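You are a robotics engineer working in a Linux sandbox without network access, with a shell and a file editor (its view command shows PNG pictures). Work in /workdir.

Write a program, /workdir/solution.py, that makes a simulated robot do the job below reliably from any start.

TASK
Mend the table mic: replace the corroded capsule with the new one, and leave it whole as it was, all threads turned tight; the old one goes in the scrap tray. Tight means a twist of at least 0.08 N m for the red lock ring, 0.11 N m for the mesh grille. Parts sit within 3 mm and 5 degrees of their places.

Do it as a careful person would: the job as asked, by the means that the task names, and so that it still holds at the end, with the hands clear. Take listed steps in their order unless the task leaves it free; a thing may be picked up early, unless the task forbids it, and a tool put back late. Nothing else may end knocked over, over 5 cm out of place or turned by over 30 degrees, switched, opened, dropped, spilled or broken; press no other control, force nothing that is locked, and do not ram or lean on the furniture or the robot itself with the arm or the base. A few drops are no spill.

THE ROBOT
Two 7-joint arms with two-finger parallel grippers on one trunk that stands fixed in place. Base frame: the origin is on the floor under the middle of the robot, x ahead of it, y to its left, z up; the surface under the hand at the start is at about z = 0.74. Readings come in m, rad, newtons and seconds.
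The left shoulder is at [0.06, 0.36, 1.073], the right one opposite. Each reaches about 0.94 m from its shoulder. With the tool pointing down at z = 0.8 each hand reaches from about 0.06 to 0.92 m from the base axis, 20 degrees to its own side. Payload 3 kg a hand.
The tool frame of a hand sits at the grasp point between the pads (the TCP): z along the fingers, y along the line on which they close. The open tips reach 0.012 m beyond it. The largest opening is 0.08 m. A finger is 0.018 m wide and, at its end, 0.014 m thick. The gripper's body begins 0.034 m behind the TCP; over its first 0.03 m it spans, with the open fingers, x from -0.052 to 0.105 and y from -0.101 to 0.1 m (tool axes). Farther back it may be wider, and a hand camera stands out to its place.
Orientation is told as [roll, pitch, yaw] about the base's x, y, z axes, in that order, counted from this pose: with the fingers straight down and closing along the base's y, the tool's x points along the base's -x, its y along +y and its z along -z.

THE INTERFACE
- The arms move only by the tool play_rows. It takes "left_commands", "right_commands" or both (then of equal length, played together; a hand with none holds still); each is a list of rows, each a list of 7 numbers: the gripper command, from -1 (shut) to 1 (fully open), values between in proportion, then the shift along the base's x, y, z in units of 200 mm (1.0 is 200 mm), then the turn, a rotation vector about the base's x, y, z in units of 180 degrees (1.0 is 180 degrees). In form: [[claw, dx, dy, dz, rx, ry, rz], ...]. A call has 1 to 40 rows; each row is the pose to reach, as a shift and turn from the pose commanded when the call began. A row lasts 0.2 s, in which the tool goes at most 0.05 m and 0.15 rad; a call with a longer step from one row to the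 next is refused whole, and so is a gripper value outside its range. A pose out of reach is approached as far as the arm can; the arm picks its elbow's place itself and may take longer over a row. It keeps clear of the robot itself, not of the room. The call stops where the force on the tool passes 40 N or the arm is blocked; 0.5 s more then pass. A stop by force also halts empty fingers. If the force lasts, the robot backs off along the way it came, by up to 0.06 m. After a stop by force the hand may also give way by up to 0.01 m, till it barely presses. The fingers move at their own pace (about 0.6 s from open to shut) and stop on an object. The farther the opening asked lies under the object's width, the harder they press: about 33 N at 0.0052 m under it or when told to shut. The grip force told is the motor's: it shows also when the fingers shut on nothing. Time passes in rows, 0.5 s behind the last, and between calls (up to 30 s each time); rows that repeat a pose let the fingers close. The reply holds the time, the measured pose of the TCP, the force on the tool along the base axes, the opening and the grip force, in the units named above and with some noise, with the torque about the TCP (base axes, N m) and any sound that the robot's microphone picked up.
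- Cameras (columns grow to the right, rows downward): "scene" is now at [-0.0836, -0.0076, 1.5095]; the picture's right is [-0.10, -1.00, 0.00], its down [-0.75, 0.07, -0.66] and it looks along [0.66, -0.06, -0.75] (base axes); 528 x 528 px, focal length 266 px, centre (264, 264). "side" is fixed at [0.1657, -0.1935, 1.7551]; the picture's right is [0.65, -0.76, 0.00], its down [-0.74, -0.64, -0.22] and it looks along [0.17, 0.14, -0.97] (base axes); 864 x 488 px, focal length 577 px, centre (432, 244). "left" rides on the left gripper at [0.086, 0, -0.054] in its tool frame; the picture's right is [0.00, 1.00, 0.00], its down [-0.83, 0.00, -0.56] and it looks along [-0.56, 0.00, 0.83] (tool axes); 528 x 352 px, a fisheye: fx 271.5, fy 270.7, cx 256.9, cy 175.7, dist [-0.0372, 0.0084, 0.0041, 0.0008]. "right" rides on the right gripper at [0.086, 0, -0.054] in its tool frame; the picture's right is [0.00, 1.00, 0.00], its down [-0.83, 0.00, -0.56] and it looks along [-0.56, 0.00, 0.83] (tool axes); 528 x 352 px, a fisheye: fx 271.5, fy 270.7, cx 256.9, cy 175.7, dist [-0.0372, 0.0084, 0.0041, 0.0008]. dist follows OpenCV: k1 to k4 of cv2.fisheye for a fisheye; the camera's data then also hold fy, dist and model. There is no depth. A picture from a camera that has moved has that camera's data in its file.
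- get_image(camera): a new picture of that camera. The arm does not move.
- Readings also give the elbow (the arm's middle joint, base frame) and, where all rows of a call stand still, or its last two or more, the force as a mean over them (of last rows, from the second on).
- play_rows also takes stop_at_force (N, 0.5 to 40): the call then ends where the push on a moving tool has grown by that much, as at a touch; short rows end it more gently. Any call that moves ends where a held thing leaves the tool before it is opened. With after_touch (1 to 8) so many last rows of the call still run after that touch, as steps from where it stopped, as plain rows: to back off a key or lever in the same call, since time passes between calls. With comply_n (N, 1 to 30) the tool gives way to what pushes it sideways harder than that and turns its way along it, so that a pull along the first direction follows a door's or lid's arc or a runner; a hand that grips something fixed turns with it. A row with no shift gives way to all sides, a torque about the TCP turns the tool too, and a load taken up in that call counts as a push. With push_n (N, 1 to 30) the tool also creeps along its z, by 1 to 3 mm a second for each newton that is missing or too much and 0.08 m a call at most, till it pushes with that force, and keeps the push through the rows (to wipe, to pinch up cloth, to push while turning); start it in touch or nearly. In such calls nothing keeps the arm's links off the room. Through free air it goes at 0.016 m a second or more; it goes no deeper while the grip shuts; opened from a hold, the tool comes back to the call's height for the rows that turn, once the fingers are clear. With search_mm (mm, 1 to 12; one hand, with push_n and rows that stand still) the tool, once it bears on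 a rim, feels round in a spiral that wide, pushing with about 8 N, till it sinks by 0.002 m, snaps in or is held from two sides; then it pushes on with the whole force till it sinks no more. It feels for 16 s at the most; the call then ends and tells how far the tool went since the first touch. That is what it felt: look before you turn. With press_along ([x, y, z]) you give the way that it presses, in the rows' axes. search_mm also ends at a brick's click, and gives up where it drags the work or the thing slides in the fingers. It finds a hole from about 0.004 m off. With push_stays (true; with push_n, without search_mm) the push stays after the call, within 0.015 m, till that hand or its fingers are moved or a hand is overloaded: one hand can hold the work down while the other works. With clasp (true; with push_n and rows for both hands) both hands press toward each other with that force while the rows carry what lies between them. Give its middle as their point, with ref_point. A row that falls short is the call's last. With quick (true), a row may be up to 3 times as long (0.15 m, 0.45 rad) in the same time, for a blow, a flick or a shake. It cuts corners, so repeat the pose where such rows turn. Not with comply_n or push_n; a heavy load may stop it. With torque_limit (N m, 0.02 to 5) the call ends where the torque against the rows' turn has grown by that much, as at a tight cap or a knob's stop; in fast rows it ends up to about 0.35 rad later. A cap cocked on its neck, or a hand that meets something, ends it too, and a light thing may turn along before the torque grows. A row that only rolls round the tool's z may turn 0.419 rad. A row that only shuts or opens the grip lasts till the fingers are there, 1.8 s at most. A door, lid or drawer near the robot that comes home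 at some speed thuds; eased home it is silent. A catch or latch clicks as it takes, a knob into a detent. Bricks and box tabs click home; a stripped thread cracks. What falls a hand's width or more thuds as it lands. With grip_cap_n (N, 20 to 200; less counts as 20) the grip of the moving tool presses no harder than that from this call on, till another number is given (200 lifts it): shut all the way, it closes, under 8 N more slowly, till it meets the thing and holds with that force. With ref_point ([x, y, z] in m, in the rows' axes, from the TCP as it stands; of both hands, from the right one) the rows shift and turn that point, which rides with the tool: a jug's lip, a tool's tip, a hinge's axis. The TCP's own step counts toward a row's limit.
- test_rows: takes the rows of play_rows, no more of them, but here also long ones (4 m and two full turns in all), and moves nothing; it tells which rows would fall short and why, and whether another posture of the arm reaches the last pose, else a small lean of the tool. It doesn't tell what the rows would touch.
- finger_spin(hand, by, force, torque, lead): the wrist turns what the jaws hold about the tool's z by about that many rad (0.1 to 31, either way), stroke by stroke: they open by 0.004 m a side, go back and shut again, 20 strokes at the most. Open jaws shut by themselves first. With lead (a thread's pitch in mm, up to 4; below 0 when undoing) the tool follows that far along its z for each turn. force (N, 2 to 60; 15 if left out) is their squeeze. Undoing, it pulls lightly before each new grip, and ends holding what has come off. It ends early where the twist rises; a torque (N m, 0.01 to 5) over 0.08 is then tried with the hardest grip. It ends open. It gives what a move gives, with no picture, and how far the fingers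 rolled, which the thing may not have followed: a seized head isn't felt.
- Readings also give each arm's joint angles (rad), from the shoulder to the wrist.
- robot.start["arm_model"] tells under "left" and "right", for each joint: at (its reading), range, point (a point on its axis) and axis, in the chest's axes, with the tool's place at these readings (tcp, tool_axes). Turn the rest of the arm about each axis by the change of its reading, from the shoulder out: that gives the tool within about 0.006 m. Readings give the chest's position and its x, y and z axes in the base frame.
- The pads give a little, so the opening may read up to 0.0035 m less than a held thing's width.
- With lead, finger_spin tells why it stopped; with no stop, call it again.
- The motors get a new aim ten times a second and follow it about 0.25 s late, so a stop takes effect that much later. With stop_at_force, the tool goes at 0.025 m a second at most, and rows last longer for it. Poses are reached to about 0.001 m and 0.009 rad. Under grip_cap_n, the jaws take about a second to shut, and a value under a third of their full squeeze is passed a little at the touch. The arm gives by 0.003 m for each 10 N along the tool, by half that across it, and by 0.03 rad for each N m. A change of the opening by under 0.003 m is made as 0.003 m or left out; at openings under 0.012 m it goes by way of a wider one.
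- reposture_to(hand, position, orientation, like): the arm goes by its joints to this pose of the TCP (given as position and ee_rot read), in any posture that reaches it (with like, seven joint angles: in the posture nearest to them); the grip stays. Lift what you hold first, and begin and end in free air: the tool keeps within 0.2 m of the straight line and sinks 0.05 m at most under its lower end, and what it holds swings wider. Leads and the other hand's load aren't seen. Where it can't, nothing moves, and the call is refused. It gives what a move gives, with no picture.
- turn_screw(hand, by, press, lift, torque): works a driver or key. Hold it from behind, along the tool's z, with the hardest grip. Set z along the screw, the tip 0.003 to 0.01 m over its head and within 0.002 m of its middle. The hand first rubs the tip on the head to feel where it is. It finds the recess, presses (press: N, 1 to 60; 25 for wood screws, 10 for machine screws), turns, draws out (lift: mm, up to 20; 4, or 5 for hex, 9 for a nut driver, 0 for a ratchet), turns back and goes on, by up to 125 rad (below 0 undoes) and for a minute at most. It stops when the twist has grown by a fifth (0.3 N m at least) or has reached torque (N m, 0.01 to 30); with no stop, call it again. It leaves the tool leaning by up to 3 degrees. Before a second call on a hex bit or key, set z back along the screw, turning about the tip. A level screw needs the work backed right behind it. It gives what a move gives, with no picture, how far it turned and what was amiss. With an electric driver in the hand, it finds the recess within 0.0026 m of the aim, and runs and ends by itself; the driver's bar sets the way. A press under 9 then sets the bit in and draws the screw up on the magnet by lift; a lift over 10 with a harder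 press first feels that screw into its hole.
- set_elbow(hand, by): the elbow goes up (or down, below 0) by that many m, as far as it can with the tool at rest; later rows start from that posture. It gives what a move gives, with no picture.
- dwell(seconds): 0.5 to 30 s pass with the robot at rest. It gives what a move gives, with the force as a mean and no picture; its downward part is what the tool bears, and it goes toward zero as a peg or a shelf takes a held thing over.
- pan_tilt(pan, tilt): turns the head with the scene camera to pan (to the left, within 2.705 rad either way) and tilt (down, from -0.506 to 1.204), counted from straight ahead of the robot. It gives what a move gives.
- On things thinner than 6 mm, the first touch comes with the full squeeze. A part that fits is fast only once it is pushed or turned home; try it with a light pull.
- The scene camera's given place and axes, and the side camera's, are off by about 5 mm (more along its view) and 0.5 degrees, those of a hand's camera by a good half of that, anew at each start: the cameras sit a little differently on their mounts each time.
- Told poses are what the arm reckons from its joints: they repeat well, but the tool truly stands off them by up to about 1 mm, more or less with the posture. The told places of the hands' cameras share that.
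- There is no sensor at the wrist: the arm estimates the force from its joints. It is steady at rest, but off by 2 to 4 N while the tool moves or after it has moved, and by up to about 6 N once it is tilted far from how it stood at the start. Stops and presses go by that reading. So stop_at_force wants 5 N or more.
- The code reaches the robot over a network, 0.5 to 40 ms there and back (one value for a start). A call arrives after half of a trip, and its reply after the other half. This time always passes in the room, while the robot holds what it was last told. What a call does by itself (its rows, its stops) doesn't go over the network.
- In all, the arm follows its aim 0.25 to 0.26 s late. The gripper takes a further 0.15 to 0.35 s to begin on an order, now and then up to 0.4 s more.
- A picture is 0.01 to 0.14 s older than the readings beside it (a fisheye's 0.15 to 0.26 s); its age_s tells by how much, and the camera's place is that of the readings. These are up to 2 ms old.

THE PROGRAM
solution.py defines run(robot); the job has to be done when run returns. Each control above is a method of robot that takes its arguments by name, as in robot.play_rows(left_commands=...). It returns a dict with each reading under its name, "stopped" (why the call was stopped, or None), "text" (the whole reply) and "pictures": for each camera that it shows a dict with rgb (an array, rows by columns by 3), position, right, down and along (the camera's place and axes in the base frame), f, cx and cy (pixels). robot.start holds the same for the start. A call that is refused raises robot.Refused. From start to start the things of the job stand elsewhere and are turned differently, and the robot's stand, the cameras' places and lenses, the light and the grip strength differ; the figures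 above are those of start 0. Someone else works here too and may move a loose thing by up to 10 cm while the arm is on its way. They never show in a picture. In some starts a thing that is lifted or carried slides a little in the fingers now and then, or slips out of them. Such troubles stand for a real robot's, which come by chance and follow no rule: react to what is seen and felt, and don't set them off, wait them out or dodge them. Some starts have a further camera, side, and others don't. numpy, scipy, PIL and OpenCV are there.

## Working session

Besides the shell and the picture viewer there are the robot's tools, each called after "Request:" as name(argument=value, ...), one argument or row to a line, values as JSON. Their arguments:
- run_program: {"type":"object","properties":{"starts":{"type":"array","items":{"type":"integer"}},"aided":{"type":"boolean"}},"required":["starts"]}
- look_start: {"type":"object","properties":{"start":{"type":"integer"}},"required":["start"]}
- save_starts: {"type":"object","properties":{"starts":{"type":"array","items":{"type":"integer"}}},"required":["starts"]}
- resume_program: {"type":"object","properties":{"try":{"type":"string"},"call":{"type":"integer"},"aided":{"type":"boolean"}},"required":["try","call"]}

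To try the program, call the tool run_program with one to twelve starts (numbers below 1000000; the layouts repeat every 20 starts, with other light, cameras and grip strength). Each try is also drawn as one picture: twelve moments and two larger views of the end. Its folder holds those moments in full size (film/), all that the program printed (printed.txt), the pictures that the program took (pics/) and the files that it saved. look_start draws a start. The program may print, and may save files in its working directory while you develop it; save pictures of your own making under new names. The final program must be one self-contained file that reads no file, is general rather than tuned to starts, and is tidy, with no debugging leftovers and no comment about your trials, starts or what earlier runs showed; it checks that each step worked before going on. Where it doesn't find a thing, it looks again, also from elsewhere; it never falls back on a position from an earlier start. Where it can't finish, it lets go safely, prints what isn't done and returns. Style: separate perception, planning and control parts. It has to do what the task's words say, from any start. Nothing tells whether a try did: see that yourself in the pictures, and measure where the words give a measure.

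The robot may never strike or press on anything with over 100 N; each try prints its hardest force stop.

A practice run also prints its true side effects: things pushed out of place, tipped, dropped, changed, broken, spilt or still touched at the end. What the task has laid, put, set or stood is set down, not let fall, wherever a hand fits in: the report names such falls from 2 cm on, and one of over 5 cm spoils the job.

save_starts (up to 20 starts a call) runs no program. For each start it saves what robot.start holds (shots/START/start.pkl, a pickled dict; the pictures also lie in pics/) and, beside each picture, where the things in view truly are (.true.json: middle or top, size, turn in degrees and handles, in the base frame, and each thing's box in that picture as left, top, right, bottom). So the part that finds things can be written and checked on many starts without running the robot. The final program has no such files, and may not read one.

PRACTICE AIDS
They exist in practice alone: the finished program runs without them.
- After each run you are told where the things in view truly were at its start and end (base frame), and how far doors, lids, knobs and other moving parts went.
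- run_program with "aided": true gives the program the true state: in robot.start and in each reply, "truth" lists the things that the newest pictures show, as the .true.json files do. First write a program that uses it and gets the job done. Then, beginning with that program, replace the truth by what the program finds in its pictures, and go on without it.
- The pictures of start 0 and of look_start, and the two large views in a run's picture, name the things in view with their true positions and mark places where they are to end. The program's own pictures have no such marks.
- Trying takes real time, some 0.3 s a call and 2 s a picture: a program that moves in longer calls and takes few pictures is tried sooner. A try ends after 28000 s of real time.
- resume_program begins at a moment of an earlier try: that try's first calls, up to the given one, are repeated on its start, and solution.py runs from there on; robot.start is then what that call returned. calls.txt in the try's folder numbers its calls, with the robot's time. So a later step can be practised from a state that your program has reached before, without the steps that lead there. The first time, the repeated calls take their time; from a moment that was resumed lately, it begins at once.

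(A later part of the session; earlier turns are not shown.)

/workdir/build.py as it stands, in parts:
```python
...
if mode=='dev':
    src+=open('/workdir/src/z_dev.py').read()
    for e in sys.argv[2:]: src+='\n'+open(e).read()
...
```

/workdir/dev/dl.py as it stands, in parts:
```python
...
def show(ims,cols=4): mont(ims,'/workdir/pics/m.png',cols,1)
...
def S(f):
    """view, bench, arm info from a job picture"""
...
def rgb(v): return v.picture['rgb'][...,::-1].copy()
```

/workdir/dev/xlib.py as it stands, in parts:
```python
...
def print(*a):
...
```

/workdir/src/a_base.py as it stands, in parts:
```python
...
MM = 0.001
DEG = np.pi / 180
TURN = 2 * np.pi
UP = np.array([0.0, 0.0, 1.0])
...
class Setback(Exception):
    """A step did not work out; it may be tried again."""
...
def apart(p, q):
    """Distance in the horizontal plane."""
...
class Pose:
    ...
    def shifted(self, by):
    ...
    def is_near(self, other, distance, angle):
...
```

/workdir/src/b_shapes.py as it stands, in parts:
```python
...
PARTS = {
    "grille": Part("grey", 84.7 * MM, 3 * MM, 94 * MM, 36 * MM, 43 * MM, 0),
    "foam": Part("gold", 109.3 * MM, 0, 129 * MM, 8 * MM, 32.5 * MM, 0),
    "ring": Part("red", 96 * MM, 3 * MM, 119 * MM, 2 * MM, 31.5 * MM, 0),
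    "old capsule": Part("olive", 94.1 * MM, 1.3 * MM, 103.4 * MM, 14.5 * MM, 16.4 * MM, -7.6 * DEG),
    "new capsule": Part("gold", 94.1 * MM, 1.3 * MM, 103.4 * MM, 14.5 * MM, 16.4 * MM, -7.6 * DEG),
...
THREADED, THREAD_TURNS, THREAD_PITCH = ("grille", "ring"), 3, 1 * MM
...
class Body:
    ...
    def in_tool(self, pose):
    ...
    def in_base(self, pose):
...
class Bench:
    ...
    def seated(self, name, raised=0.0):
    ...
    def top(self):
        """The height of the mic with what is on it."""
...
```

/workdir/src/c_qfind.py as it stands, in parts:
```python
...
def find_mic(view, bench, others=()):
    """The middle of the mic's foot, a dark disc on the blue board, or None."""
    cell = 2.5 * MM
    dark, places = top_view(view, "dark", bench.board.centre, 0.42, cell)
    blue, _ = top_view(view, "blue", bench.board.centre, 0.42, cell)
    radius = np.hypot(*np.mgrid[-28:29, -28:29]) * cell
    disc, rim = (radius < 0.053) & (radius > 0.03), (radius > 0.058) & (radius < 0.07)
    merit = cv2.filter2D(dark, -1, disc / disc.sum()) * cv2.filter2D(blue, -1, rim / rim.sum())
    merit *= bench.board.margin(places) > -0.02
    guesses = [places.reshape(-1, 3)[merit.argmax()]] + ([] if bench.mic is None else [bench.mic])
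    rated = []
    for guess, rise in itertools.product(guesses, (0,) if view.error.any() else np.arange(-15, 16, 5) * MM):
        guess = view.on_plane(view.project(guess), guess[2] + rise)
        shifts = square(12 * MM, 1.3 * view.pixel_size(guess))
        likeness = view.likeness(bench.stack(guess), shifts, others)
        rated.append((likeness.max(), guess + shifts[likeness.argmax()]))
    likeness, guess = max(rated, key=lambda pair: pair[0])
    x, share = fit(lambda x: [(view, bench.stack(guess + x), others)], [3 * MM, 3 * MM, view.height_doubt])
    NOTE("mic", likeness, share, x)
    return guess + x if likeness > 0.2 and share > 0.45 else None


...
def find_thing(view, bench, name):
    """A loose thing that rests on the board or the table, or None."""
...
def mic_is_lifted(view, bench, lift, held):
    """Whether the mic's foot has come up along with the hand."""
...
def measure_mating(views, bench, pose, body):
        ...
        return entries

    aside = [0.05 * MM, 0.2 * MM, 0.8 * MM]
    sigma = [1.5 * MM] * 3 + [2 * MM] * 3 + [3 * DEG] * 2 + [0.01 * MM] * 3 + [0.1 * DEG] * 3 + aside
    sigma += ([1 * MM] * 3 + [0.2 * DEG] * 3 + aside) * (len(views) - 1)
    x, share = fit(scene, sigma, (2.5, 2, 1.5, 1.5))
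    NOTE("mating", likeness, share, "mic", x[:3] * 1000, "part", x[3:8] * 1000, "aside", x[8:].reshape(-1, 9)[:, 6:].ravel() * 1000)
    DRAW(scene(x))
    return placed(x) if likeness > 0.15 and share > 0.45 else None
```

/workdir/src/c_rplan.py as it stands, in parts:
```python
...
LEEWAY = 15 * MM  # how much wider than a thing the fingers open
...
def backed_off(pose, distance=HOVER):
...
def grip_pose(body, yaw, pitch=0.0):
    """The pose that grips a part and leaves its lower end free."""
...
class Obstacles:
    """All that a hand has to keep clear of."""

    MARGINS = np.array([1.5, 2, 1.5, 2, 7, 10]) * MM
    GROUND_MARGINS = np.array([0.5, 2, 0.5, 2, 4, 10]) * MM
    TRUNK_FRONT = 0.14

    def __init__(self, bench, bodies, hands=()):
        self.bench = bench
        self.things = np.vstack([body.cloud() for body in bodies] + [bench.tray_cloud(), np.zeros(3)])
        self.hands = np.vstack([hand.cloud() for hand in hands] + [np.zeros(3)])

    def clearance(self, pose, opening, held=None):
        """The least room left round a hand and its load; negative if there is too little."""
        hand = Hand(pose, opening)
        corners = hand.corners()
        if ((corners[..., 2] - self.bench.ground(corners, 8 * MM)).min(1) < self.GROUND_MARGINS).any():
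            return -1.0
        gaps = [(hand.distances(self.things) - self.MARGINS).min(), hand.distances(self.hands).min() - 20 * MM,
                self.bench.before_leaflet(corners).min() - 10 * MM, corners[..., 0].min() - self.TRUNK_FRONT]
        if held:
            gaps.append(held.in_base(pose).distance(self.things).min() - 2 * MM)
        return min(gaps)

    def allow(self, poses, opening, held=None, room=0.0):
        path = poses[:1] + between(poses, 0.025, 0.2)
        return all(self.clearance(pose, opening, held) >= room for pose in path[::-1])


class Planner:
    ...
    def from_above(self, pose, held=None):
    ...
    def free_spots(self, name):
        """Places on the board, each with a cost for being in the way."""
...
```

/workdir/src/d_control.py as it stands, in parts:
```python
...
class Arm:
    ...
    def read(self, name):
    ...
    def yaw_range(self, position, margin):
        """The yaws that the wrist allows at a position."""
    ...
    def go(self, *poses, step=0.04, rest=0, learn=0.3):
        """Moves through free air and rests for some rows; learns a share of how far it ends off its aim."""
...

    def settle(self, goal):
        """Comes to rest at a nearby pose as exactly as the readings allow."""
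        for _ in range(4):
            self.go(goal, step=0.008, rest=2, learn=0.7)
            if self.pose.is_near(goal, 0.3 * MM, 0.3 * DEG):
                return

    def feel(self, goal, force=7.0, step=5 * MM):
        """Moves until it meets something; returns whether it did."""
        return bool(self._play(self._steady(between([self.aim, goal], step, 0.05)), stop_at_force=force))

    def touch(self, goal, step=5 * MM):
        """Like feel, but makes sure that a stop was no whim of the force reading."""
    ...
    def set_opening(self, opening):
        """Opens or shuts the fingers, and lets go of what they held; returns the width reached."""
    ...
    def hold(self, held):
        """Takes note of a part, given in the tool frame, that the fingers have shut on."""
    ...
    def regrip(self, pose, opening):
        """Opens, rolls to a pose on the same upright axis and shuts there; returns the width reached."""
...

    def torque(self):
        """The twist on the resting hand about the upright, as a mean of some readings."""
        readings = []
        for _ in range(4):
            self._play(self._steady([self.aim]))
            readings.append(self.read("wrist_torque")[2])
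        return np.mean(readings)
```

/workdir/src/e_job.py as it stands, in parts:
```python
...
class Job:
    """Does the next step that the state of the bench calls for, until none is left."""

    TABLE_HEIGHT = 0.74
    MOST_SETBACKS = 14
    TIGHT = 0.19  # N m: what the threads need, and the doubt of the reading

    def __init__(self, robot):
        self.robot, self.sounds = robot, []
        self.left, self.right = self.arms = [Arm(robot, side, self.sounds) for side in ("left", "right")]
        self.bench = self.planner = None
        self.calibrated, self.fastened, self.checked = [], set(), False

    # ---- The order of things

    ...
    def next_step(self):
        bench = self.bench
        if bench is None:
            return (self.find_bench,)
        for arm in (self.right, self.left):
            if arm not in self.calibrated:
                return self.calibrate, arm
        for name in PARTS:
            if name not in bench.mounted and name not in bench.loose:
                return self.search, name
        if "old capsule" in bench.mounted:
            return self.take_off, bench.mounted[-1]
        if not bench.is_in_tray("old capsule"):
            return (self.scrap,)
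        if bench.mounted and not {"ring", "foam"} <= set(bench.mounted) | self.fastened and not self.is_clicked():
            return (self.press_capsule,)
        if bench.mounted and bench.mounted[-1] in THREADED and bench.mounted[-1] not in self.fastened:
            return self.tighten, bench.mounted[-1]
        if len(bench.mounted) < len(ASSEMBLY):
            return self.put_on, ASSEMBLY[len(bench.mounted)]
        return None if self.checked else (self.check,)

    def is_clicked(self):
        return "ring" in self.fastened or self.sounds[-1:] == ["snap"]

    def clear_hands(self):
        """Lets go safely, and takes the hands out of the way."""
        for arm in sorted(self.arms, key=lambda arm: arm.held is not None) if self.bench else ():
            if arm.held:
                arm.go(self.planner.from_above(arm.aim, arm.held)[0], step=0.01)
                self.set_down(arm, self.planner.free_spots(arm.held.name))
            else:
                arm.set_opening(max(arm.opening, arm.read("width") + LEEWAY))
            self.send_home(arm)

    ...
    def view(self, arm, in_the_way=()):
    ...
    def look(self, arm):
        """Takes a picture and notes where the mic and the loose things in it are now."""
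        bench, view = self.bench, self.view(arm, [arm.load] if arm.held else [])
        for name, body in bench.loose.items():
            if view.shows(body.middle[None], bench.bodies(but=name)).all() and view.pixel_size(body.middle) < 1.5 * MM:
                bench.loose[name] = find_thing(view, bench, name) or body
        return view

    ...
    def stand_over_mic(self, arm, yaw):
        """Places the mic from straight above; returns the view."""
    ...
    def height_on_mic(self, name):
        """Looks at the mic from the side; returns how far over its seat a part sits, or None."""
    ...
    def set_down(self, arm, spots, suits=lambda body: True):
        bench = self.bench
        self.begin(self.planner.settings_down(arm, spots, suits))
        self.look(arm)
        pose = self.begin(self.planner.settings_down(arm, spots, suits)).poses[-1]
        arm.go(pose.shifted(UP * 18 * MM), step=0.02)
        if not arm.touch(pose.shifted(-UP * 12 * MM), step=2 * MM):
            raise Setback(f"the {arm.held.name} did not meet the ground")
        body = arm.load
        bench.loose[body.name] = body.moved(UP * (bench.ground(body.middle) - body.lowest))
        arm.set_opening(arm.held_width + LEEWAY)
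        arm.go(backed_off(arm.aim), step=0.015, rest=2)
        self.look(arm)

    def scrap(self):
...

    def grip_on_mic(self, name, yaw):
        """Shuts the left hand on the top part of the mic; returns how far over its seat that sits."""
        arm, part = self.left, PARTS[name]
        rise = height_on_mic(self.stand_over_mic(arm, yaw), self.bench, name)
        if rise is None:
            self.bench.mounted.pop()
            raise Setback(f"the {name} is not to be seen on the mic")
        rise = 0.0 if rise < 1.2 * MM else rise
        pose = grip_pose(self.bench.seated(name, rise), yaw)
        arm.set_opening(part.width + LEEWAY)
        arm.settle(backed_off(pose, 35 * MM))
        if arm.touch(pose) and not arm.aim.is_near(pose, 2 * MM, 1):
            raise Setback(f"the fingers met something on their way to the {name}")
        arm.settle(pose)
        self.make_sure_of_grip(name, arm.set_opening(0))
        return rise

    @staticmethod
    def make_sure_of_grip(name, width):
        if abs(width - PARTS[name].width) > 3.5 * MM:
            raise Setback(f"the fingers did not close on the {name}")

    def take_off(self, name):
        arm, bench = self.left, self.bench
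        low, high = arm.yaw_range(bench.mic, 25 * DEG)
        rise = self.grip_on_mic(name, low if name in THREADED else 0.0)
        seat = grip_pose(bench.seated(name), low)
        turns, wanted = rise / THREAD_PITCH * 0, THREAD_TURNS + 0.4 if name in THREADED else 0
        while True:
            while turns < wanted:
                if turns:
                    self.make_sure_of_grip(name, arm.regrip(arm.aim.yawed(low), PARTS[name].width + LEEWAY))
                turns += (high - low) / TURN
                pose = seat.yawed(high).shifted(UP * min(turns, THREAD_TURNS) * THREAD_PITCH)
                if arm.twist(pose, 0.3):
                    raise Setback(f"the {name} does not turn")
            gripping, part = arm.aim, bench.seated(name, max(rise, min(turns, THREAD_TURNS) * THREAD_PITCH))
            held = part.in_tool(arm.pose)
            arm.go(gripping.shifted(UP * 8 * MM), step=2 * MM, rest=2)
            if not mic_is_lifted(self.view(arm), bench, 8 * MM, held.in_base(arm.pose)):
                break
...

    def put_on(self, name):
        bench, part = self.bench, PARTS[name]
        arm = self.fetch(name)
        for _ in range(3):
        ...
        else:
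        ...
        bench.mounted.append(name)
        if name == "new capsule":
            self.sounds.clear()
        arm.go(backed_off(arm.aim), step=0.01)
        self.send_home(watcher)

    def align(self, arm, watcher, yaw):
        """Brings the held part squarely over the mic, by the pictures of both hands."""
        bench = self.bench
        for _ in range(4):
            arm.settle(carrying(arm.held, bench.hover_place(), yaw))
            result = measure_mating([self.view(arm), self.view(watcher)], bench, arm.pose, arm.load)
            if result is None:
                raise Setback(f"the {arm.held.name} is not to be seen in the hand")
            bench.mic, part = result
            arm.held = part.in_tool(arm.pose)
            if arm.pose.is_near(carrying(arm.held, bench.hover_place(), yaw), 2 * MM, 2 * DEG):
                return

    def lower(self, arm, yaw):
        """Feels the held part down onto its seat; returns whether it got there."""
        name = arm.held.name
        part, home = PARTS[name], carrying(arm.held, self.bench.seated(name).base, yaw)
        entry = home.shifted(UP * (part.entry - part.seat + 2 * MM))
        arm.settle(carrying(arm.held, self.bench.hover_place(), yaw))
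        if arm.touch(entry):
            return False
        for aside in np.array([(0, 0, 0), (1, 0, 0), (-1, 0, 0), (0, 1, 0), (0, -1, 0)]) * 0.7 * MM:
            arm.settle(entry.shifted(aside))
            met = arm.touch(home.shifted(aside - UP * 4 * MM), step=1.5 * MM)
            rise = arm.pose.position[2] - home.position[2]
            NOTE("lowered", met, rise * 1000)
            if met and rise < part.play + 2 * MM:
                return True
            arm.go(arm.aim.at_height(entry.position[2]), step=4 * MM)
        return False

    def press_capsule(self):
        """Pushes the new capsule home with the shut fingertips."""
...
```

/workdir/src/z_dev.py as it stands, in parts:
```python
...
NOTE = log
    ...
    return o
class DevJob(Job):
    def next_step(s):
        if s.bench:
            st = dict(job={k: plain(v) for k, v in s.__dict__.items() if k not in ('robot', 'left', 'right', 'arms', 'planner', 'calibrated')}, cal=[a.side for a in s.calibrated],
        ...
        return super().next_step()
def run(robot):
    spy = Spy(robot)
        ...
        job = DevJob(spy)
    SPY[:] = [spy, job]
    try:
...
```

```bash
cd /workdir && cp -r src src_bak1 && python3 - <<'EOF'
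import re
def sub(path, old, new, count=1):
    s=open(path).read()
    assert s.count(old)>=1, (path, old)
    assert count!=1 or s.count(old)==1, ('multi', old)
    open(path,'w').write(s.replace(old,new))
def block(path, start, end, new):
    s=open(path).read()
    i=s.index(start); j=s.index(end,i+1) if end else len(s)
    open(path,'w').write(s[:i]+new+s[j:])
open('dev/ed.py','w').write('''def sub(path, old, new):
    path='/workdir/src/'+path; s=open(path).read()
    assert s.count(old)==1, (path, s.count(old), old)
    open(path,'w').write(s.replace(old,new))
def block(path, start, end, new):
    path='/workdir/src/'+path; s=open(path).read()
    assert s.count(start)==1, (s.count(start), start)
    i=s.index(start); j=s.index(end,i+1) if end else len(s)
    open(path,'w').write(s[:i]+new+s[j:])
''')
sub('src/c_rplan.py','TRUNK_FRONT = 0.14','TRUNK_FRONT = 0.05')
C='src/d_control.py'
block(C,'    def settle(','    def feel(','''    def settle(self, goal):
        """Comes to rest at a nearby pose as exactly as the joints allow."""
        for _ in range(3):
            if apart(self.pose.position, goal.position) < 0.45 * MM and self.pose.is_near(goal, 1 * MM, 0.5 * DEG):
                return
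            self.go(goal, step=0.008, rest=2, learn=0.7)

''')
block(C,'    def torque(',None,'''    def torque(self):
        """The twist on the resting hand about the upright."""
        return self.read("wrist_torque")[2]

    def release_twist(self, opening):
        """Opens the fingers without moving the arm; returns the twist that they bore."""
        loaded = self.torque()
        self.set_opening(opening)
        return loaded - self.torque()


''')
J='src/e_job.py'
sub(J,'''    TIGHT = 0.19  # N m: what the threads need, and the doubt of the reading
''','''    TIGHT = 0.16  # N m: what the threads need, and the doubt of the reading
    NUDGE = 6 * DEG  # the mic may turn along by this much when a thread comes tight
''')
sub(J,'''        self.bench = self.planner = None
        self.calibrated, self.fastened, self.checked = [], set(), False
''','''        self.bench = self.planner = self.mic_at_first = None
        self.calibrated, self.fastened, self.checked = [], {"foam"}, False
        self.turns_in = dict.fromkeys(THREADED, THREAD_TURNS)
''')
sub(J,'''        if bench.mounted and not {"ring", "foam"} <= set(bench.mounted) | self.fastened and not self.is_clicked():
            return (self.press_capsule,)
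        if bench.mounted and bench.mounted[-1] in THREADED and bench.mounted[-1] not in self.fastened:
            return self.tighten, bench.mounted[-1]
''','''        if bench.mounted and bench.mounted[-1] not in self.fastened:
            return (self.tighten, bench.mounted[-1]) if bench.mounted[-1] in THREADED else (self.press_capsule,)
''')
block(J,'    def is_clicked(','    def clear_hands(','')
sub(J,'''                bench.loose[name] = find_thing(view, bench, name) or body
''','''                found = find_thing(view, bench, name)
                if found and apart(found.middle, body.middle) > 8 * MM:
                    bench.loose[name] = found
''')
sub(J,'''        arm.go(backed_off(arm.aim), step=0.015, rest=2)
        self.look(arm)
''','''        arm.go(backed_off(arm.aim), step=0.015, rest=2)
        bench.loose[body.name] = find_thing(self.view(arm), bench, body.name) or bench.loose[body.name]
''')
block(J,'    def grip_on_mic(','    def put_on(','''    def grip_on_mic(self, name, yaw):
        """Shuts the left hand on the top part of the mic."""
        arm = self.left
        if height_on_mic(self.stand_over_mic(arm, yaw), self.bench, name) is None:
            self.bench.mounted.pop()
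            raise Setback(f"the {name} is not to be seen on the mic")
        pose = grip_pose(self.as_screwed(name), yaw)
        arm.set_opening(PARTS[name].width + LEEWAY)
        arm.go(backed_off(pose, 35 * MM), step=0.015)
        if arm.touch(pose) and not arm.aim.is_near(pose, 2 * MM, 1):
            raise Setback(f"the fingers met something on their way to the {name}")
        arm.settle(pose)
        self.make_sure_of_grip(name, arm.set_opening(0))

    @staticmethod
    def make_sure_of_grip(name, width):
        if abs(width - PARTS[name].width) > 3.5 * MM:
            raise Setback(f"the fingers did not close on the {name}")

    def as_screwed(self, name, more=0.0):
        """Where a part sits on the mic now, or after some more turns."""
        turns = np.clip(self.turns_in.get(name, THREAD_TURNS) + more, 0, THREAD_TURNS)
        return self.bench.seated(name, (THREAD_TURNS - turns) * THREAD_PITCH)

    def stroke_ends(self):
        return self.left.yaw_range(self.bench.mic, 20 * DEG)

    def screw(self, name, angle, **options):
        """Turns the gripped part in by an angle, or out, within one stroke; returns whether it was stopped."""
        arm, (first, last) = self.left, self.stroke_ends()[::-1 if angle > 0 else 1]
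        if abs(last - arm.aim.yaw) < self.NUDGE:
            pose = grip_pose(self.as_screwed(name), first)
            self.make_sure_of_grip(name, arm.regrip(pose, PARTS[name].width + LEEWAY))
        start = arm.aim.yaw
        angle = np.sign(angle) * min(abs(angle), abs(last - start))
        pose = grip_pose(self.as_screwed(name, angle / TURN), start - angle).shifted(-UP * 0.7 * MM * (angle > 0))
        stopped = arm.twist(pose, 0.3, **options)
        self.turns_in[name] += (start - arm.aim.yaw) / TURN
        return stopped

    def take_off(self, name):
        arm, bench = self.left, self.bench
        self.grip_on_mic(name, self.stroke_ends()[0] if name in THREADED else 0.0)
        if name in THREADED:
            self.fastened.discard(name)
        for _ in range(4 if name in THREADED else 1):
            while self.turns_in.get(name, -1) > -0.12:
                if self.screw(name, -(self.turns_in[name] + 0.18) * TURN):
                    raise Setback(f"the {name} does not turn")
            gripping, held = arm.aim, self.as_screwed(name).in_tool(arm.pose)
            arm.go(gripping.shifted(UP * 8 * MM), step=2 * MM, rest=2)
            if not mic_is_lifted(self.view(arm), bench, 8 * MM, held.in_base(arm.pose)):
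                break
            arm.go(gripping, step=2 * MM)
            if name in THREADED:
                self.turns_in[name] = 0.5
        else:
            raise Setback(f"the {name} does not come off")
        bench.mounted.pop()
        if name in THREADED:
            self.turns_in[name] = 0.0
        arm.hold(held)
        arm.go(self.planner.from_above(arm.aim, held)[0], step=0.01)
        if name == "old capsule":
            self.scrap()
        else:
            self.set_down(arm, self.planner.free_spots(name))

''')
sub(J,'''        if name == "new capsule":
            self.sounds.clear()
''','')
block(J,'        self.sounds.clear()\n        for force','def run(robot)','''        self.sounds.clear()
        for force in (25, 31):
            if "snap" not in self.sounds and arm.touch(top.shifted(-UP * 5 * MM), step=2 * MM):
                arm.feel(top.shifted(-UP * 14 * MM), force, 1 * MM)
        arm.go(top.shifted(UP * 30 * MM), step=5 * MM)
        if self.sounds[-1:] != ["snap"]:
            raise Setback("the new capsule does not click home")
        self.fastened.add("new capsule")

    def tighten(self, name):
        """Screws a part down: briskly while its thread is sure to be free, then bit by bit till it is tight."""
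        arm, twist, readings = self.left, 0.0, []
        self.grip_on_mic(name, self.stroke_ends()[1])
        while (free := THREAD_TURNS - 0.15 - self.turns_in[name]) > 0.02:
            if self.screw(name, free * TURN, torque_limit=0.35):
                break
        while twist < self.TIGHT and self.turns_in[name] < THREAD_TURNS + 1.2:
            readings.append(arm.torque())
            self.screw(name, self.NUDGE)
            if len(readings) < 3 or arm.torque() > np.median(readings[-5:]) + 0.1:
                twist = arm.release_twist(PARTS[name].width + LEEWAY)
                NOTE("twist", self.turns_in[name], twist)
                if twist < self.TIGHT:
                    self.make_sure_of_grip(name, arm.set_opening(0))
        arm.set_opening(PARTS[name].width + LEEWAY)
        arm.go(backed_off(arm.aim), step=0.015)
        if twist < self.TIGHT or self.turns_in[name] < THREAD_TURNS - 0.3:
            self.turns_in[name] = min(self.turns_in[name], THREAD_TURNS)
            self.take_off(name)
            raise Setback(f"the {name} did not run home on its thread")
        print(f"The {name} is tight at {twist:.2f} N m.")
        self.turns_in[name] = THREAD_TURNS
        self.fastened.add(name)


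''')
Q='src/c_qfind.py'
sub(Q,'''    return guess + x if likeness > 0.2 and share > 0.45 else None''','''    expected = bench.mic is not None and apart(guess + x, bench.mic) < 4 * MM
    return guess + x if likeness > 0.2 and share > (0.35 if expected else 0.45) else None''')
sub(Q,'likeness > 0.15 and share > 0.45','likeness > 0.15 and share > 0.4')
sub('src/z_dev.py','class DevJob(Job):\n','class DevJob(Job):\n    MOST_SETBACKS = 4\n')
EOF
ls runs/016_start102/state* | head -14
cat > dev/res1.py <<'EOF'
RESUME='/workdir/runs/016_start102/state0249.pkl'
_rich=rich
def PATCH(job):
    job.turns_in={'ring':0.0,'grille':0.0}; job.fastened={'foam','new capsule'}
EOF
sed -i 's/^    SPY\[:\] = \[spy, job\]/    SPY[:] = [spy, job]\n    if "PATCH" in globals(): PATCH(job)/' src/z_dev.py
python3 build.py dev dev/res1.py; grep -n "^24[7-9]\|^25[01]" runs/016_start102/calls.txt | cut -c1-150
```

```text
runs/016_start102/state0000.pkl
runs/016_start102/state0020.pkl
runs/016_start102/state0040.pkl
runs/016_start102/state0074.pkl
runs/016_start102/state0102.pkl
runs/016_start102/state0106.pkl
runs/016_start102/state0142.pkl
runs/016_start102/state0169.pkl
runs/016_start102/state0207.pkl
runs/016_start102/state0220.pkl
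runs/016_start102/state0249.pkl
runs/016_start102/state0474.pkl
runs/016_start102/state0751.pkl
runs/016_start102/state1105.pkl
dev 1832 lines
247:247 403.9 s play_rows
248:248 404.0 s test_rows
249:249 408.5 s play_rows
250:250 408.5 s test_rows
251:251 410.6 s play_rows
2470:2470 3275.8 s play_rows
2471:2471 3276.5 s play_rows
2472:2472 3277.2 s play_rows
2473:2473 3277.9 s play_rows
2474:2474 3279.5 s play_rows
2475:2475 3283.9 s play_rows
2476:2476 3284.6 s play_rows
2477:2477 3285.3 s play_rows
2478:2478 3286.0 s play_rows
2479:2479 3286.7 s play_rows
2480:2480 3287.6 s play_rows
2481:2481 3288.3 s play_rows
2482:2482 3289.0 s play_rows
2483:2483 3289.7 s play_rows
2484:2484 3290.4 s play_rows
2485:2485 3292.0 s play_rows
2486:2486 3302.1 s play_rows
2487:2487 3304.2 s play_rows
2488:2488 3309.0 s play_rows
2489:2489 3310.6 s play_rows
2490:2490 3310.6 s test_rows
2491:2491 3315.7 s play_rows
2492:2492 3317.0 s play_rows
2493:2493 3317.0 s test_rows
2494:2494 3321.7 s play_rows
2495:2495 3321.7 s get_image
2496:2496 3323.0 s test_rows
2497:2497 3324.5 s play_rows
2498:2498 3324.5 s get_image
2499:2499 3326.4 s play_rows
2500:2500 3328.2 s play_rows
2501:2501 3329.3 s play_rows
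2502:2502 3330.4 s play_rows
2503:2503 3331.5 s play_rows
2504:2504 3333.4 s play_rows
2505:2505 3334.5 s play_rows
2506:2506 3335.6 s play_rows
2507:2507 3336.7 s play_rows
2508:2508 3337.8 s play_rows
2509:2509 3339.4 s play_rows
2510:2510 3348.7 s play_rows
2511:2511 3354.0 s play_rows
2512:2512 3359.0 s play_rows
2513:2513 3363.1 s play_rows
2514:2514 3363.8 s play_rows
2515:2515 3364.5 s play_rows
2516:2516 3365.2 s play_rows
2517:2517 3365.9 s play_rows
2518:2518 3367.2 s play_rows
2519:2519 3367.9 s play_rows
```

Request:
resume_program(
  try="016_start102",
  call=249,
  aided=true,
)

```text
start 102: the program ran to its end; ended at 557 s after 87 calls; force stops 0; side effects: none; picture: runs/017_start102/film.png
truly, at the start (base frame, m): new capsule middle [0.414, -0.297, 0.76], turned 146.0 degrees; mesh grille middle [0.32, -0.145, 0.868], turned -90.0 degrees; scrap tray top [0.475, 0.185, 0.753], turned -90.0 degrees; blue project board middle [0.38, -0.025, 0.75], turned -90.0 degrees; scrap tray middle [0.475, 0.185, 0.76], turned -90.0 degrees; table mic middle [0.32, -0.145, 0.8], turned -90.0 degrees; microphone leaflet middle [0.675, -0.025, 0.873], turned -90.0 degrees
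truly, at the end (base frame, m): yellow foam liner middle [0.271, 0.026, 0.764], turned -86.0 degrees; new capsule middle [0.324, -0.14, 0.86], turned -57.0 degrees; red lock ring middle [0.324, -0.14, 0.852], turned -135.0 degrees; mesh grille middle [0.431, -0.005, 0.783], turned -140.0 degrees; corroded capsule middle [0.473, 0.193, 0.771], turned -87.0 degrees; scrap tray top [0.475, 0.185, 0.753], turned -90.0 degrees; teal band t-shirt middle [0.627, 0.569, 0.776], its own corners (two of the hem, then the upper outer ends) [[0.623, 0.648, 0.745], [0.631, 0.576, 0.745], [0.529, 0.52, 0.745], [0.704, 0.624, 0.745]], the middle of its top edge [0.604, 0.485, 0.749], 21% lying open; shirt basket middle [0.618, 0.572, 0.785], turned 180.0 degrees; cooler cool button middle [0.648, -0.7, 0.76], slid to -0.0 (shut 0.0, open 0.001); cooler speed button middle [0.618, -0.731, 0.76], slid to -0.0 (shut 0.0, open 0.001); cooler swing button middle [0.677, -0.669, 0.76], slid to -0.0 (shut 0.0, open 0.001)
truly, parts that move: cooler cool button slides from 0 (shut) to 1 (open) mm: -0 at the start, -0 to -0 on the way, -0 at the end; cooler speed button slides from 0 (shut) to 1 (open) mm: -0 at the start, -0 to -0 on the way, -0 at the end; cooler swing button slides from 0 (shut) to 1 (open) mm: -0 at the start, -0 to -0 on the way, -0 at the end; seventh cooler louvre turns from 0 (shut) to 35 (open) degrees: 0 at the start, 0 to 0 on the way, 0 at the end
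The ring is tight at 0.17 N m.
Setback: the fingers did not close on the foam
Setback: the fingers did not close on the foam
Setback: the fingers did not close on the foam
Setback: the fingers did not close on the foam
Not done: the foam has not been fitted; the grille has not been fitted.
```

```bash
cd /workdir && cut -c1-200 runs/017_start102/log.txt | head -100
```

```text
===== tighten ['ring']
#251 410.8 l 9 [0.3219, -0.1426, 0.9261] [36.3, -0.2, -0.2] F [-1.64, 0.0, -0.36] Tz 0.08 w 0.0467   
#252 411.9 l 1 [0.3219, -0.1426, 0.9261] [36.3, -0.2, -0.2] F [-1.75, -0.02, -0.26] Tz 0.1 w 0.0796   
#253 pic x038 left 
      T yellow foam liner [0.27, 0.022, 0.764] yaw -90.0 tilt 0
      T new capsule [0.321, -0.143, 0.86] yaw -52.0 tilt 0
      T red lock ring [0.321, -0.143, 0.855] yaw -135.0 tilt 0
      T mesh grille [0.431, -0.005, 0.783] yaw -140.0 tilt 0
      T corroded capsule [0.473, 0.193, 0.771] yaw -87.0 tilt 0
      T table mic [0.321, -0.143, 0.8] yaw -87.0 tilt 0
      T scrap tray [0.475, 0.185, 0.76] yaw -90.0 tilt 0
nest 0.702 0.898 [(0.63, [0.0, 0.0, 1.0]), (0.61, [0.0, 0.0, 1.0])]
grille 0.390 0.721 [(0.27, [0.0, 0.0, 1.0]), (0.28, [0.0, 0.0, 1.0]), (0.2, [-0.7, -0.7, 0.0]), (0.23, [-0.8, -0.6, 0.0])]
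foam 0.751 0.979 [(0.74, [0.0, 0.0, 1.0]), (0.74, [0.0, 0.0, 1.0]), (0.63, [-0.0, -1.0, 0.0]), (0.61, [0.0, -1.0, 0.0])]
mic 0.467 0.565 [-0.001 -0.001  0.   ]
on mic ring 0.573 0.964 3.248 [ 0.247 -0.225 -0.252]
#254 413.6 l 1 [0.3219, -0.1425, 0.9261] [36.3, -0.2, -0.2] F [-1.74, -0.02, -0.26] Tz 0.1 w 0.0467   
#255 414.5 l 2 [0.3224, -0.1425, 0.8972] [36.3, -0.2, -0.2] F [-1.0, -0.4, 1.2] Tz 0.02 w 0.0467   
#256 416.4 l 7 [0.3227, -0.1427, 0.8621] [36.3, 0.1, 0.2] F [-0.3, -0.1, 0.3] Tz 0.11 w 0.0467 {'stop_at_force': 7.0}  
#257 417.5 l 3 [0.3225, -0.1427, 0.8622] [36.3, 0.1, 0.2] F [-0.32, -0.2, 0.41] Tz 0.1 w 0.0467   
#258 419.1 l 1 [0.3226, -0.1427, 0.8622] [36.3, 0.1, 0.2] F [-0.34, -0.22, 0.41] Tz 0.08 w 0.0314   
#259 423.2 l 18 [0.3209, -0.142, 0.8614] [108.3, 0.2, 0.0] F [-3.9, 0.6, 0.9] Tz 0.01 w 0.0314 {'torque_limit': 0.35}  
#260 429.2 l 17 [0.3222, -0.1422, 0.8615] [36.8, 0.1, -0.2] F [0.74, -1.73, -0.65] Tz 0.09 w 0.0312   
#261 433.3 l 18 [0.3203, -0.1415, 0.8607] [108.2, -0.1, -0.1] F [-4.1, 0.6, 1.5] Tz -0.05 w 0.0312 {'torque_limit': 0.35}  
#262 439.2 l 17 [0.322, -0.142, 0.8603] [36.8, 0.2, 0.0] F [0.18, 0.16, 0.15] Tz -0.01 w 0.0317   
#263 443.3 l 18 [0.3204, -0.1414, 0.8596] [108.2, 0.0, 0.0] F [-2.7, 1.5, 0.9] Tz 0.01 w 0.0317 {'torque_limit': 0.35}  
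#264 449.2 l 17 [0.3221, -0.1417, 0.8598] [36.8, 0.1, -0.2] F [0.32, -0.37, -0.71] Tz 0.02 w 0.031   
#265 451.9 l 11 [0.3198, -0.1441, 0.8593] [-125.9, 0.1, 0.1] F [-1.5, -2.7, 2.0] Tz -0.09 w 0.031 {'torque_limit': 0.35}  
#266 452.8 l 2 [0.3197, -0.144, 0.8593] [-131.8, 0.0, 0.2] F [-5.5, -2.3, 2.6] Tz -0.02 w 0.031   
#267 454.4 l 1 [0.3196, -0.144, 0.8592] [-132.0, 0.0, 0.2] F [0.38, 0.21, 0.38] Tz 0.0 w 0.0469   
twist 2.867 -0.020
#268 456.0 l 1 [0.3197, -0.144, 0.8592] [-132.0, 0.0, 0.2] F [0.41, 0.28, 0.3] Tz -0.02 w 0.031   
#269 456.9 l 2 [0.3196, -0.1438, 0.8592] [-137.6, 0.2, 0.1] F [-5.0, -1.6, 1.7] Tz 0.11 w 0.031   
#270 458.8 l 1 [0.3195, -0.1438, 0.8591] [-137.6, 0.2, 0.1] F [0.04, 1.01, 0.28] Tz 0.11 w 0.0469   
twist 2.883 0.000
#271 460.4 l 1 [0.3195, -0.1439, 0.8591] [-137.6, 0.2, 0.0] F [-0.09, 0.88, 0.16] Tz 0.09 w 0.031   
#272 461.3 l 2 [0.32, -0.1434, 0.8597] [-143.8, -0.1, 0.0] F [-4.6, -2.3, 0.7] Tz 0.0 w 0.031   
#273 462.2 l 2 [0.3196, -0.1429, 0.8595] [-149.6, 0.2, 0.1] F [-7.4, -1.8, 1.2] Tz -0.07 w 0.031   
#274 463.3 l 2 [0.3203, -0.1425, 0.8595] [-155.6, 0.0, 0.0] F [-3.9, 0.0, 0.2] Tz -0.09 w 0.031   
#275 464.3 l 2 [0.3203, -0.1421, 0.8595] [-161.7, 0.2, -0.2] F [-6.0, 4.4, 3.2] Tz 0.01 w 0.031   
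#276 465.2 l 2 [0.3206, -0.1414, 0.8596] [-167.4, 0.1, 0.0] F [-5.8, 3.4, 2.8] Tz 0.16 w 0.031   
#277 467.1 l 1 [0.3203, -0.1411, 0.8594] [-167.6, 0.2, 0.3] F [-0.44, 0.32, -0.7] Tz 0.07 w 0.0469   
twist 2.967 0.090
#278 468.4 l 1 [0.3202, -0.1411, 0.8594] [-167.7, 0.2, 0.3] F [-0.29, 0.15, -0.51] Tz 0.06 w 0.031   
#279 469.3 l 2 [0.322, -0.1407, 0.8592] [-173.4, 0.0, -0.1] F [-2.8, 1.7, 0.9] Tz 0.2 w 0.031   
#280 470.4 l 1 [0.3217, -0.1416, 0.8591] [-173.4, 0.0, -0.1] F [-1.41, 0.31, 0.08] Tz 0.18 w 0.0469   
twist 2.983 0.020
#281 472.0 l 1 [0.3219, -0.1406, 0.8589] [-173.5, 0.0, 0.0] F [-2.19, 2.25, 1.2] Tz 0.12 w 0.031   
#282 472.9 l 2 [0.3221, -0.1403, 0.8589] [-179.3, -0.1, 0.1] F [-3.7, 4.7, 1.2] Tz 0.22 w 0.031   
#283 474.3 l 1 [0.3221, -0.1403, 0.8589] [-179.3, -0.1, 0.2] F [-1.33, -0.04, -0.15] Tz 0.05 w 0.0469   
twist 3.000 0.170
#284 475.6 l 4 [0.3219, -0.1419, 0.9142] [-179.3, 0.1, -0.3] F [-0.3, -0.8, -1.4] Tz -0.12 w 0.0469   
===== put_on ['foam']
#286 478.3 l 11 [0.27, 0.0232, 0.8247] [-179.9, 0.1, -0.2] F [-0.24, 0.22, 1.0] Tz 0.12 w 0.0469   
#287 479.0 l 1 [0.27, 0.0232, 0.8248] [-179.9, 0.1, -0.1] F [-0.43, 0.54, 1.17] Tz 0.11 w 0.0469   
#288 pic x039 left 
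      T new capsule [0.324, -0.14, 0.86] yaw -57.0 tilt 0
      T table mic [0.324, -0.14, 0.8] yaw -93.0 tilt 0
foam 0.701 1.000 [(0.7, [0.0, 0.0, 1.0]), (0.7, [0.0, 0.0, 1.0]), (0.21, [-0.2, 1.0, 0.0]), (0.21, [1.0, -0.2, 0.0])]
foam 0.701 1.000 [(0.7, [0.0, 0.0, 1.0]), (0.7, [0.0, 0.0, 1.0]), (0.21, [-0.2, 1.0, 0.0]), (0.21, [1.0, -0.2, 0.0])]
#290 481.0 l 3 [0.2709, 0.0231, 0.8248] [-179.9, 0.1, -0.2] F [-0.18, 0.17, 0.29] Tz 0.08 w 0.0469   
#291 483.9 l 12 [0.271, 0.0236, 0.7696] [-179.9, 0.1, -0.2] F [-1.2, 0.6, 1.7] Tz 0.07 w 0.0469 {'stop_at_force': 7.0}  
#292 485.0 l 1 [0.271, 0.0235, 0.7697] [-179.9, 0.2, -0.1] F [-1.14, 0.6, 1.34] Tz 0.08 w 0.0184   
#293 486.1 l 1 [0.271, 0.0235, 0.7697] [-179.9, 0.1, -0.1] F [-1.12, 0.64, 0.95] Tz 0.1 w 0.0485   
!!!!! the fingers did not close on the foam
#294 487.2 l 1 [0.271, 0.0235, 0.7697] [-179.9, 0.1, -0.1] F [-1.13, 0.63, 0.94] Tz 0.09 w 0.0635   
#296 494.1 l 32 [0.4201, 0.512, 1.0934] [0.1, -0.1, 0.0] F [-0.95, -1.1, -1.48] Tz 0.02 w 0.0635   
#297 495.0 l 1 [0.4201, 0.512, 1.0934] [0.1, -0.1, 0.0] F [-1.01, -1.38, -1.83] Tz 0.02 w 0.08   
===== put_on ['foam']
#299 499.9 l 20 [0.2707, 0.023, 0.8244] [0.1, -0.1, 0.0] F [-0.09, -0.19, 0.28] Tz 0.04 w 0.08   
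#300 501.0 l 1 [0.2707, 0.023, 0.8244] [0.1, -0.1, 0.0] F [-0.1, -0.03, 0.45] Tz 0.04 w 0.0481   
#301 pic x040 left 
      T red lock ring [0.324, -0.14, 0.852] yaw -135.0 tilt 0
foam 0.813 0.961 [(0.77, [0.0, 0.0, 1.0]), (0.78, [0.0, 0.0, 1.0]), (0.18, [-1.0, 0.2, 0.0]), (0.18, [-1.0, -0.2, 0.0])]
foam 0.813 0.961 [(0.77, [0.0, 0.0, 1.0]), (0.78, [0.0, 0.0, 1.0]), (0.18, [-1.0, 0.2, 0.0]), (0.18, [-1.0, -0.2, 0.0])]
#303 502.9 l 3 [0.2711, 0.0242, 0.8244] [0.1, -0.1, 0.0] F [-0.14, -0.81, 0.17] Tz 0.03 w 0.0481   
#304 505.6 l 11 [0.2708, 0.0243, 0.7699] [0.1, -0.1, 0.0] F [-0.2, 1.0, 0.8] Tz 0.01 w 0.0481 {'stop_at_force': 7.0}  
#305 506.6 l 1 [0.2708, 0.0241, 0.7699] [0.1, -0.1, -0.1] F [-0.22, 0.84, 0.53] Tz -0.01 w 0.0182   
#306 507.8 l 1 [0.2709, 0.0241, 0.7699] [0.1, -0.1, -0.1] F [-0.22, 0.76, 0.33] Tz -0.01 w 0.0483   
!!!!! the fingers did not close on the foam
#307 508.6 l 1 [0.2708, 0.0241, 0.7699] [0.1, -0.1, -0.1] F [-0.2, 0.76, 0.35] Tz 0.01 w 0.0633   
#309 514.2 l 23 [0.4196, 0.512, 1.0935] [-0.2, 0.2, 0.0] F [-0.16, -0.17, 0.33] Tz -0.02 w 0.0633   
#310 515.1 l 1 [0.4196, 0.5119, 1.0935] [-0.2, 0.2, 0.0] F [-0.05, -0.38, 0.42] Tz -0.01 w 0.08   
===== put_on ['foam']
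#312 520.0 l 20 [0.2711, 0.0242, 0.8253] [0.1, 0.0, 0.0] F [-0.28, -0.69, -0.44] Tz 0.06 w 0.08   
#313 521.1 l 1 [0.271, 0.0242, 0.8243] [0.1, 0.0, 0.0] F [-0.64, 0.0, -0.05] Tz 0.02 w 0.0481   
#314 pic x041 left 
      T yellow foam liner [0.271, 0.024, 0.764] yaw -89.0 tilt 0
foam 0.814 0.971 [(0.79, [0.0, 0.0, 1.0]), (0.79, [0.0, 0.0, 1.0]), (0.2, [-1.0, 0.2, 0.0]), (0.17, [-1.0, -0.2, 0.0])]
foam 0.814 0.971 [(0.79, [0.0, 0.0, 1.0]), (0.79, [0.0, 0.0, 1.0]), (0.2, [-1.0, 0.2, 0.0]), (0.17, [-1.0, -0.2, 0.0])]
#316 523.1 l 3 [0.2712, 0.0251, 0.8244] [0.1, 0.0, 0.0] F [-1.03, -0.62, 0.19] Tz 0.01 w 0.0481   
#317 525.8 l 11 [0.2707, 0.0251, 0.7695] [0.1, 0.0, 0.0] F [-1.4, 0.6, 1.2] Tz 0.16 w 0.0481 {'stop_at_force': 7.0}  
#318 527.4 l 1 [0.2709, 0.0252, 0.7695] [0.1, 0.0, 0.0] F [-1.08, 0.96, 0.75] Tz 0.13 w 0.0182   
#319 528.5 l 1 [0.2708, 0.0253, 0.7694] [0.1, 0.0, 0.0] F [-0.96, 0.98, 0.17] Tz 0.14 w 0.0483   
!!!!! the fingers did not close on the foam
#320 529.4 l 1 [0.2709, 0.0252, 0.7694] [0.1, 0.0, 0.0] F [-0.96, 0.97, 0.1] Tz 0.14 w 0.0633   
#322 534.8 l 23 [0.4199, 0.5116, 1.0936] [-0.1, -0.2, 0.1] F [-0.83, 0.35, -0.52] Tz 0.06 w 0.0633   
#323 535.9 l 1 [0.4199, 0.5116, 1.0936] [-0.1, -0.2, 0.1] F [-0.75, 0.4, -0.86] Tz 0.07 w 0.08   
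===== put_on ['foam']
#325 540.9 l 20 [0.2712, 0.0255, 0.8244] [-0.1, -0.1, 0.1] F [0.47, -0.49, 0.53] Tz -0.06 w 0.08   
```

```bash
cd /workdir && sed -n 95,131p runs/016_start102/log.txt | grep -v "^nest\|^grille" | cut -c1-150; grep -il foam runs/0*/printed.txt; ls runs/017_start102 runs/017_start102/film
```

```text
===== take_off ['foam']
#76 129.6 l 12 [0.3202, -0.144, 0.9364] [0.2, 0.2, 0.3] F [-0.54, 0.09, -0.34] Tz 0.04 w 0.0578   
#77 130.7 l 1 [0.3202, -0.1439, 0.9364] [0.2, 0.2, 0.3] F [-0.3, 0.35, 0.05] Tz 0.04 w 0.0798   
#78 pic x017 left 
new capsule 0.460 0.789 [(0.36, [-0.8, 0.5, -0.1]), (0.36, [-0.8, 0.6, -0.1]), (0.36, [-0.8, 0.5, -0.1]), (0.3, [-0.8, 0.6, -0.1])]
mic 0.662 0.763 [ 0. -0.  0.]
on mic foam 0.865 1.000 -0.013 [ 0.175 -0.015 -0.013]
#79 132.6 l 1 [0.3202, -0.1439, 0.9364] [0.2, 0.2, 0.3] F [-0.29, 0.34, 0.05] Tz 0.04 w 0.0479   
#80 134.1 l 5 [0.3218, -0.1432, 0.9142] [0.2, 0.2, 0.3] F [-0.96, -0.59, 0.8] Tz 0.07 w 0.0479   
#81 135.2 l 3 [0.3214, -0.1443, 0.9141] [0.2, -0.2, 0.2] F [0.14, 0.09, 0.68] Tz 0.02 w 0.0479   
#82 136.3 l 3 [0.3214, -0.1441, 0.9142] [-0.3, -0.2, -0.3] F [0.07, -0.2, 0.0] Tz 0.05 w 0.0479   
#83 138.2 l 7 [0.3211, -0.1437, 0.8797] [0.2, -0.1, -0.2] F [-0.4, 0.3, -0.1] Tz 0.11 w 0.0479 {'stop_at_force': 7.0}  
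#84 139.3 l 3 [0.3211, -0.1438, 0.8798] [0.2, -0.1, -0.2] F [-0.45, 0.31, -0.19] Tz 0.1 w 0.0479   
#85 140.4 l 3 [0.3212, -0.1439, 0.8787] [0.2, 0.3, 0.4] F [-0.08, 0.9, 0.61] Tz 0.11 w 0.0479   
#86 141.5 l 3 [0.322, -0.1439, 0.8797] [-0.3, -0.1, -0.2] F [-1.32, 0.18, 0.27] Tz 0.09 w 0.0479   
#87 142.6 l 3 [0.3217, -0.1438, 0.8792] [-0.3, -0.1, -0.2] F [-0.29, -0.24, -0.09] Tz 0.11 w 0.0479   
#88 144.2 l 1 [0.3217, -0.1438, 0.8792] [0.1, -0.1, -0.2] F [-0.25, -0.46, -0.04] Tz 0.16 w 0.0323   
#89 146.1 l 7 [0.3217, -0.1439, 0.8872] [0.1, -0.1, -0.2] F [-0.03, -0.76, -0.39] Tz 0.18 w 0.0323   
#90 pic x018 left 
      T yellow foam liner [0.321, -0.144, 0.882] yaw -90.0 tilt 0
lifted 0.515 [0.   0.75 0.  ]
#91 147.4 l 4 [0.3215, -0.1435, 0.9209] [0.1, -0.1, -0.2] F [-0.5, 0.5, -2.2] Tz 0.01 w 0.0323   
#93 149.9 l 9 [0.2708, 0.0222, 0.9208] [0.1, 0.0, -0.1] F [-0.59, -0.96, -0.58] Tz -0.01 w 0.0323   
#94 pic x019 left 
      T yellow foam liner [0.27, 0.022, 0.916] yaw -90.0 tilt 0
      T corroded capsule [0.321, -0.145, 0.86] yaw -89.0 tilt 0
#96 151.2 l 3 [0.2708, 0.0222, 0.9208] [0.1, 0.0, -0.1] F [-0.53, -1.38, -0.77] Tz -0.02 w 0.0323   
#97 153.1 l 7 [0.2716, 0.0223, 0.7874] [0.1, -0.1, -0.1] F [-0.5, 0.3, 0.4] Tz 0.11 w 0.0323   
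#98 155.9 l 15 [0.2712, 0.022, 0.769] [0.1, 0.0, -0.1] F [-1.4, 1.8, 2.8] Tz 0.11 w 0.0323 {'stop_at_force': 7.0} ["stopped in row 12 (left hand): the
#99 157.0 l 8 [0.2711, 0.0219, 0.769] [0.1, 0.0, -0.1] F [-1.8, 1.6, 2.1] Tz 0.11 w 0.0323 {'stop_at_force': 7.0} ["stopped in row 3 (left hand): the 
#100 157.9 l 1 [0.2711, 0.0219, 0.769] [0.1, 0.0, -0.1] F [-1.63, 1.45, 1.78] Tz 0.08 w 0.0473   
#101 159.6 l 6 [0.271, 0.0229, 0.8236] [0.1, 0.0, -0.1] F [1.19, 0.68, -0.54] Tz -0.03 w 0.0473   
#102 pic x020 left 
      T yellow foam liner [0.27, 0.022, 0.764] yaw -90.0 tilt 0
foam 0.824 0.971 [(0.8, [0.0, 0.0, 1.0]), (0.79, [0.0, -0.0, 1.0]), (0.18, [-1.0, -0.2, 0.0]), (0.19, [-1.0, 0.2, 0.0])]
runs/004_start2/printed.txt
runs/005_start2/printed.txt
runs/016_start102/printed.txt
runs/017_start102/printed.txt
runs/017_start102:
calls.txt
film
film.png
log.txt
pics
printed.txt
solution.py
state0249.pkl
state0284.pkl
state0297.pkl
state0310.pkl
state0323.pkl
x038_left.pkl
x039_left.pkl
x040_left.pkl
x041_left.pkl
x042_left.pkl

runs/017_start102/film:
00_0s.png
01_31s.png
02_59s.png
03_86s.png
04_119s.png
05_150s.png
06_188s.png
07_239s.png
08_297s.png
09_371s.png
10_463s.png
11_557s.png
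```

```bash
cd /workdir && grep -i -n "foam" runs/004_start2/printed.txt runs/005_start2/printed.txt | cut -c1-220 | head -30; cat > /tmp/v.py <<'EOF'
import sys; sys.path.insert(0,'/workdir/dev')
from dl import *
v,B=S('016_start102/x018'); v2,B2=S('017_start102/x040')
show([cv2.resize(rgb(v)[100:352,130:400],None,fx=2,fy=2),cv2.resize(rgb(v2)[100:352,130:400],None,fx=2,fy=2)],2)
EOF
python3 /tmp/v.py
```

```text
runs/004_start2/printed.txt:5:   truth {'name': 'yellow foam liner', 'centre': [0.32, -0.145, 0.874], 'size': [0.033, 0.033, 0.03], 'yaw': -90.0, 'tilt': 0, 'foot_top_z': [0.858, 0.889]}
runs/005_start2/printed.txt:72:   truth yellow foam liner [0.32, -0.145, 0.874] [0.033, 0.033, 0.03] -90.0 0 [0.858, 0.889]
runs/005_start2/printed.txt:83:   truth yellow foam liner [0.32, -0.145, 0.874] [0.033, 0.033, 0.03] -90.0 0 [0.858, 0.889]
runs/005_start2/printed.txt:89:   truth yellow foam liner [0.32, -0.145, 0.874] [0.033, 0.033, 0.03] -90.0 0 [0.858, 0.889]
```

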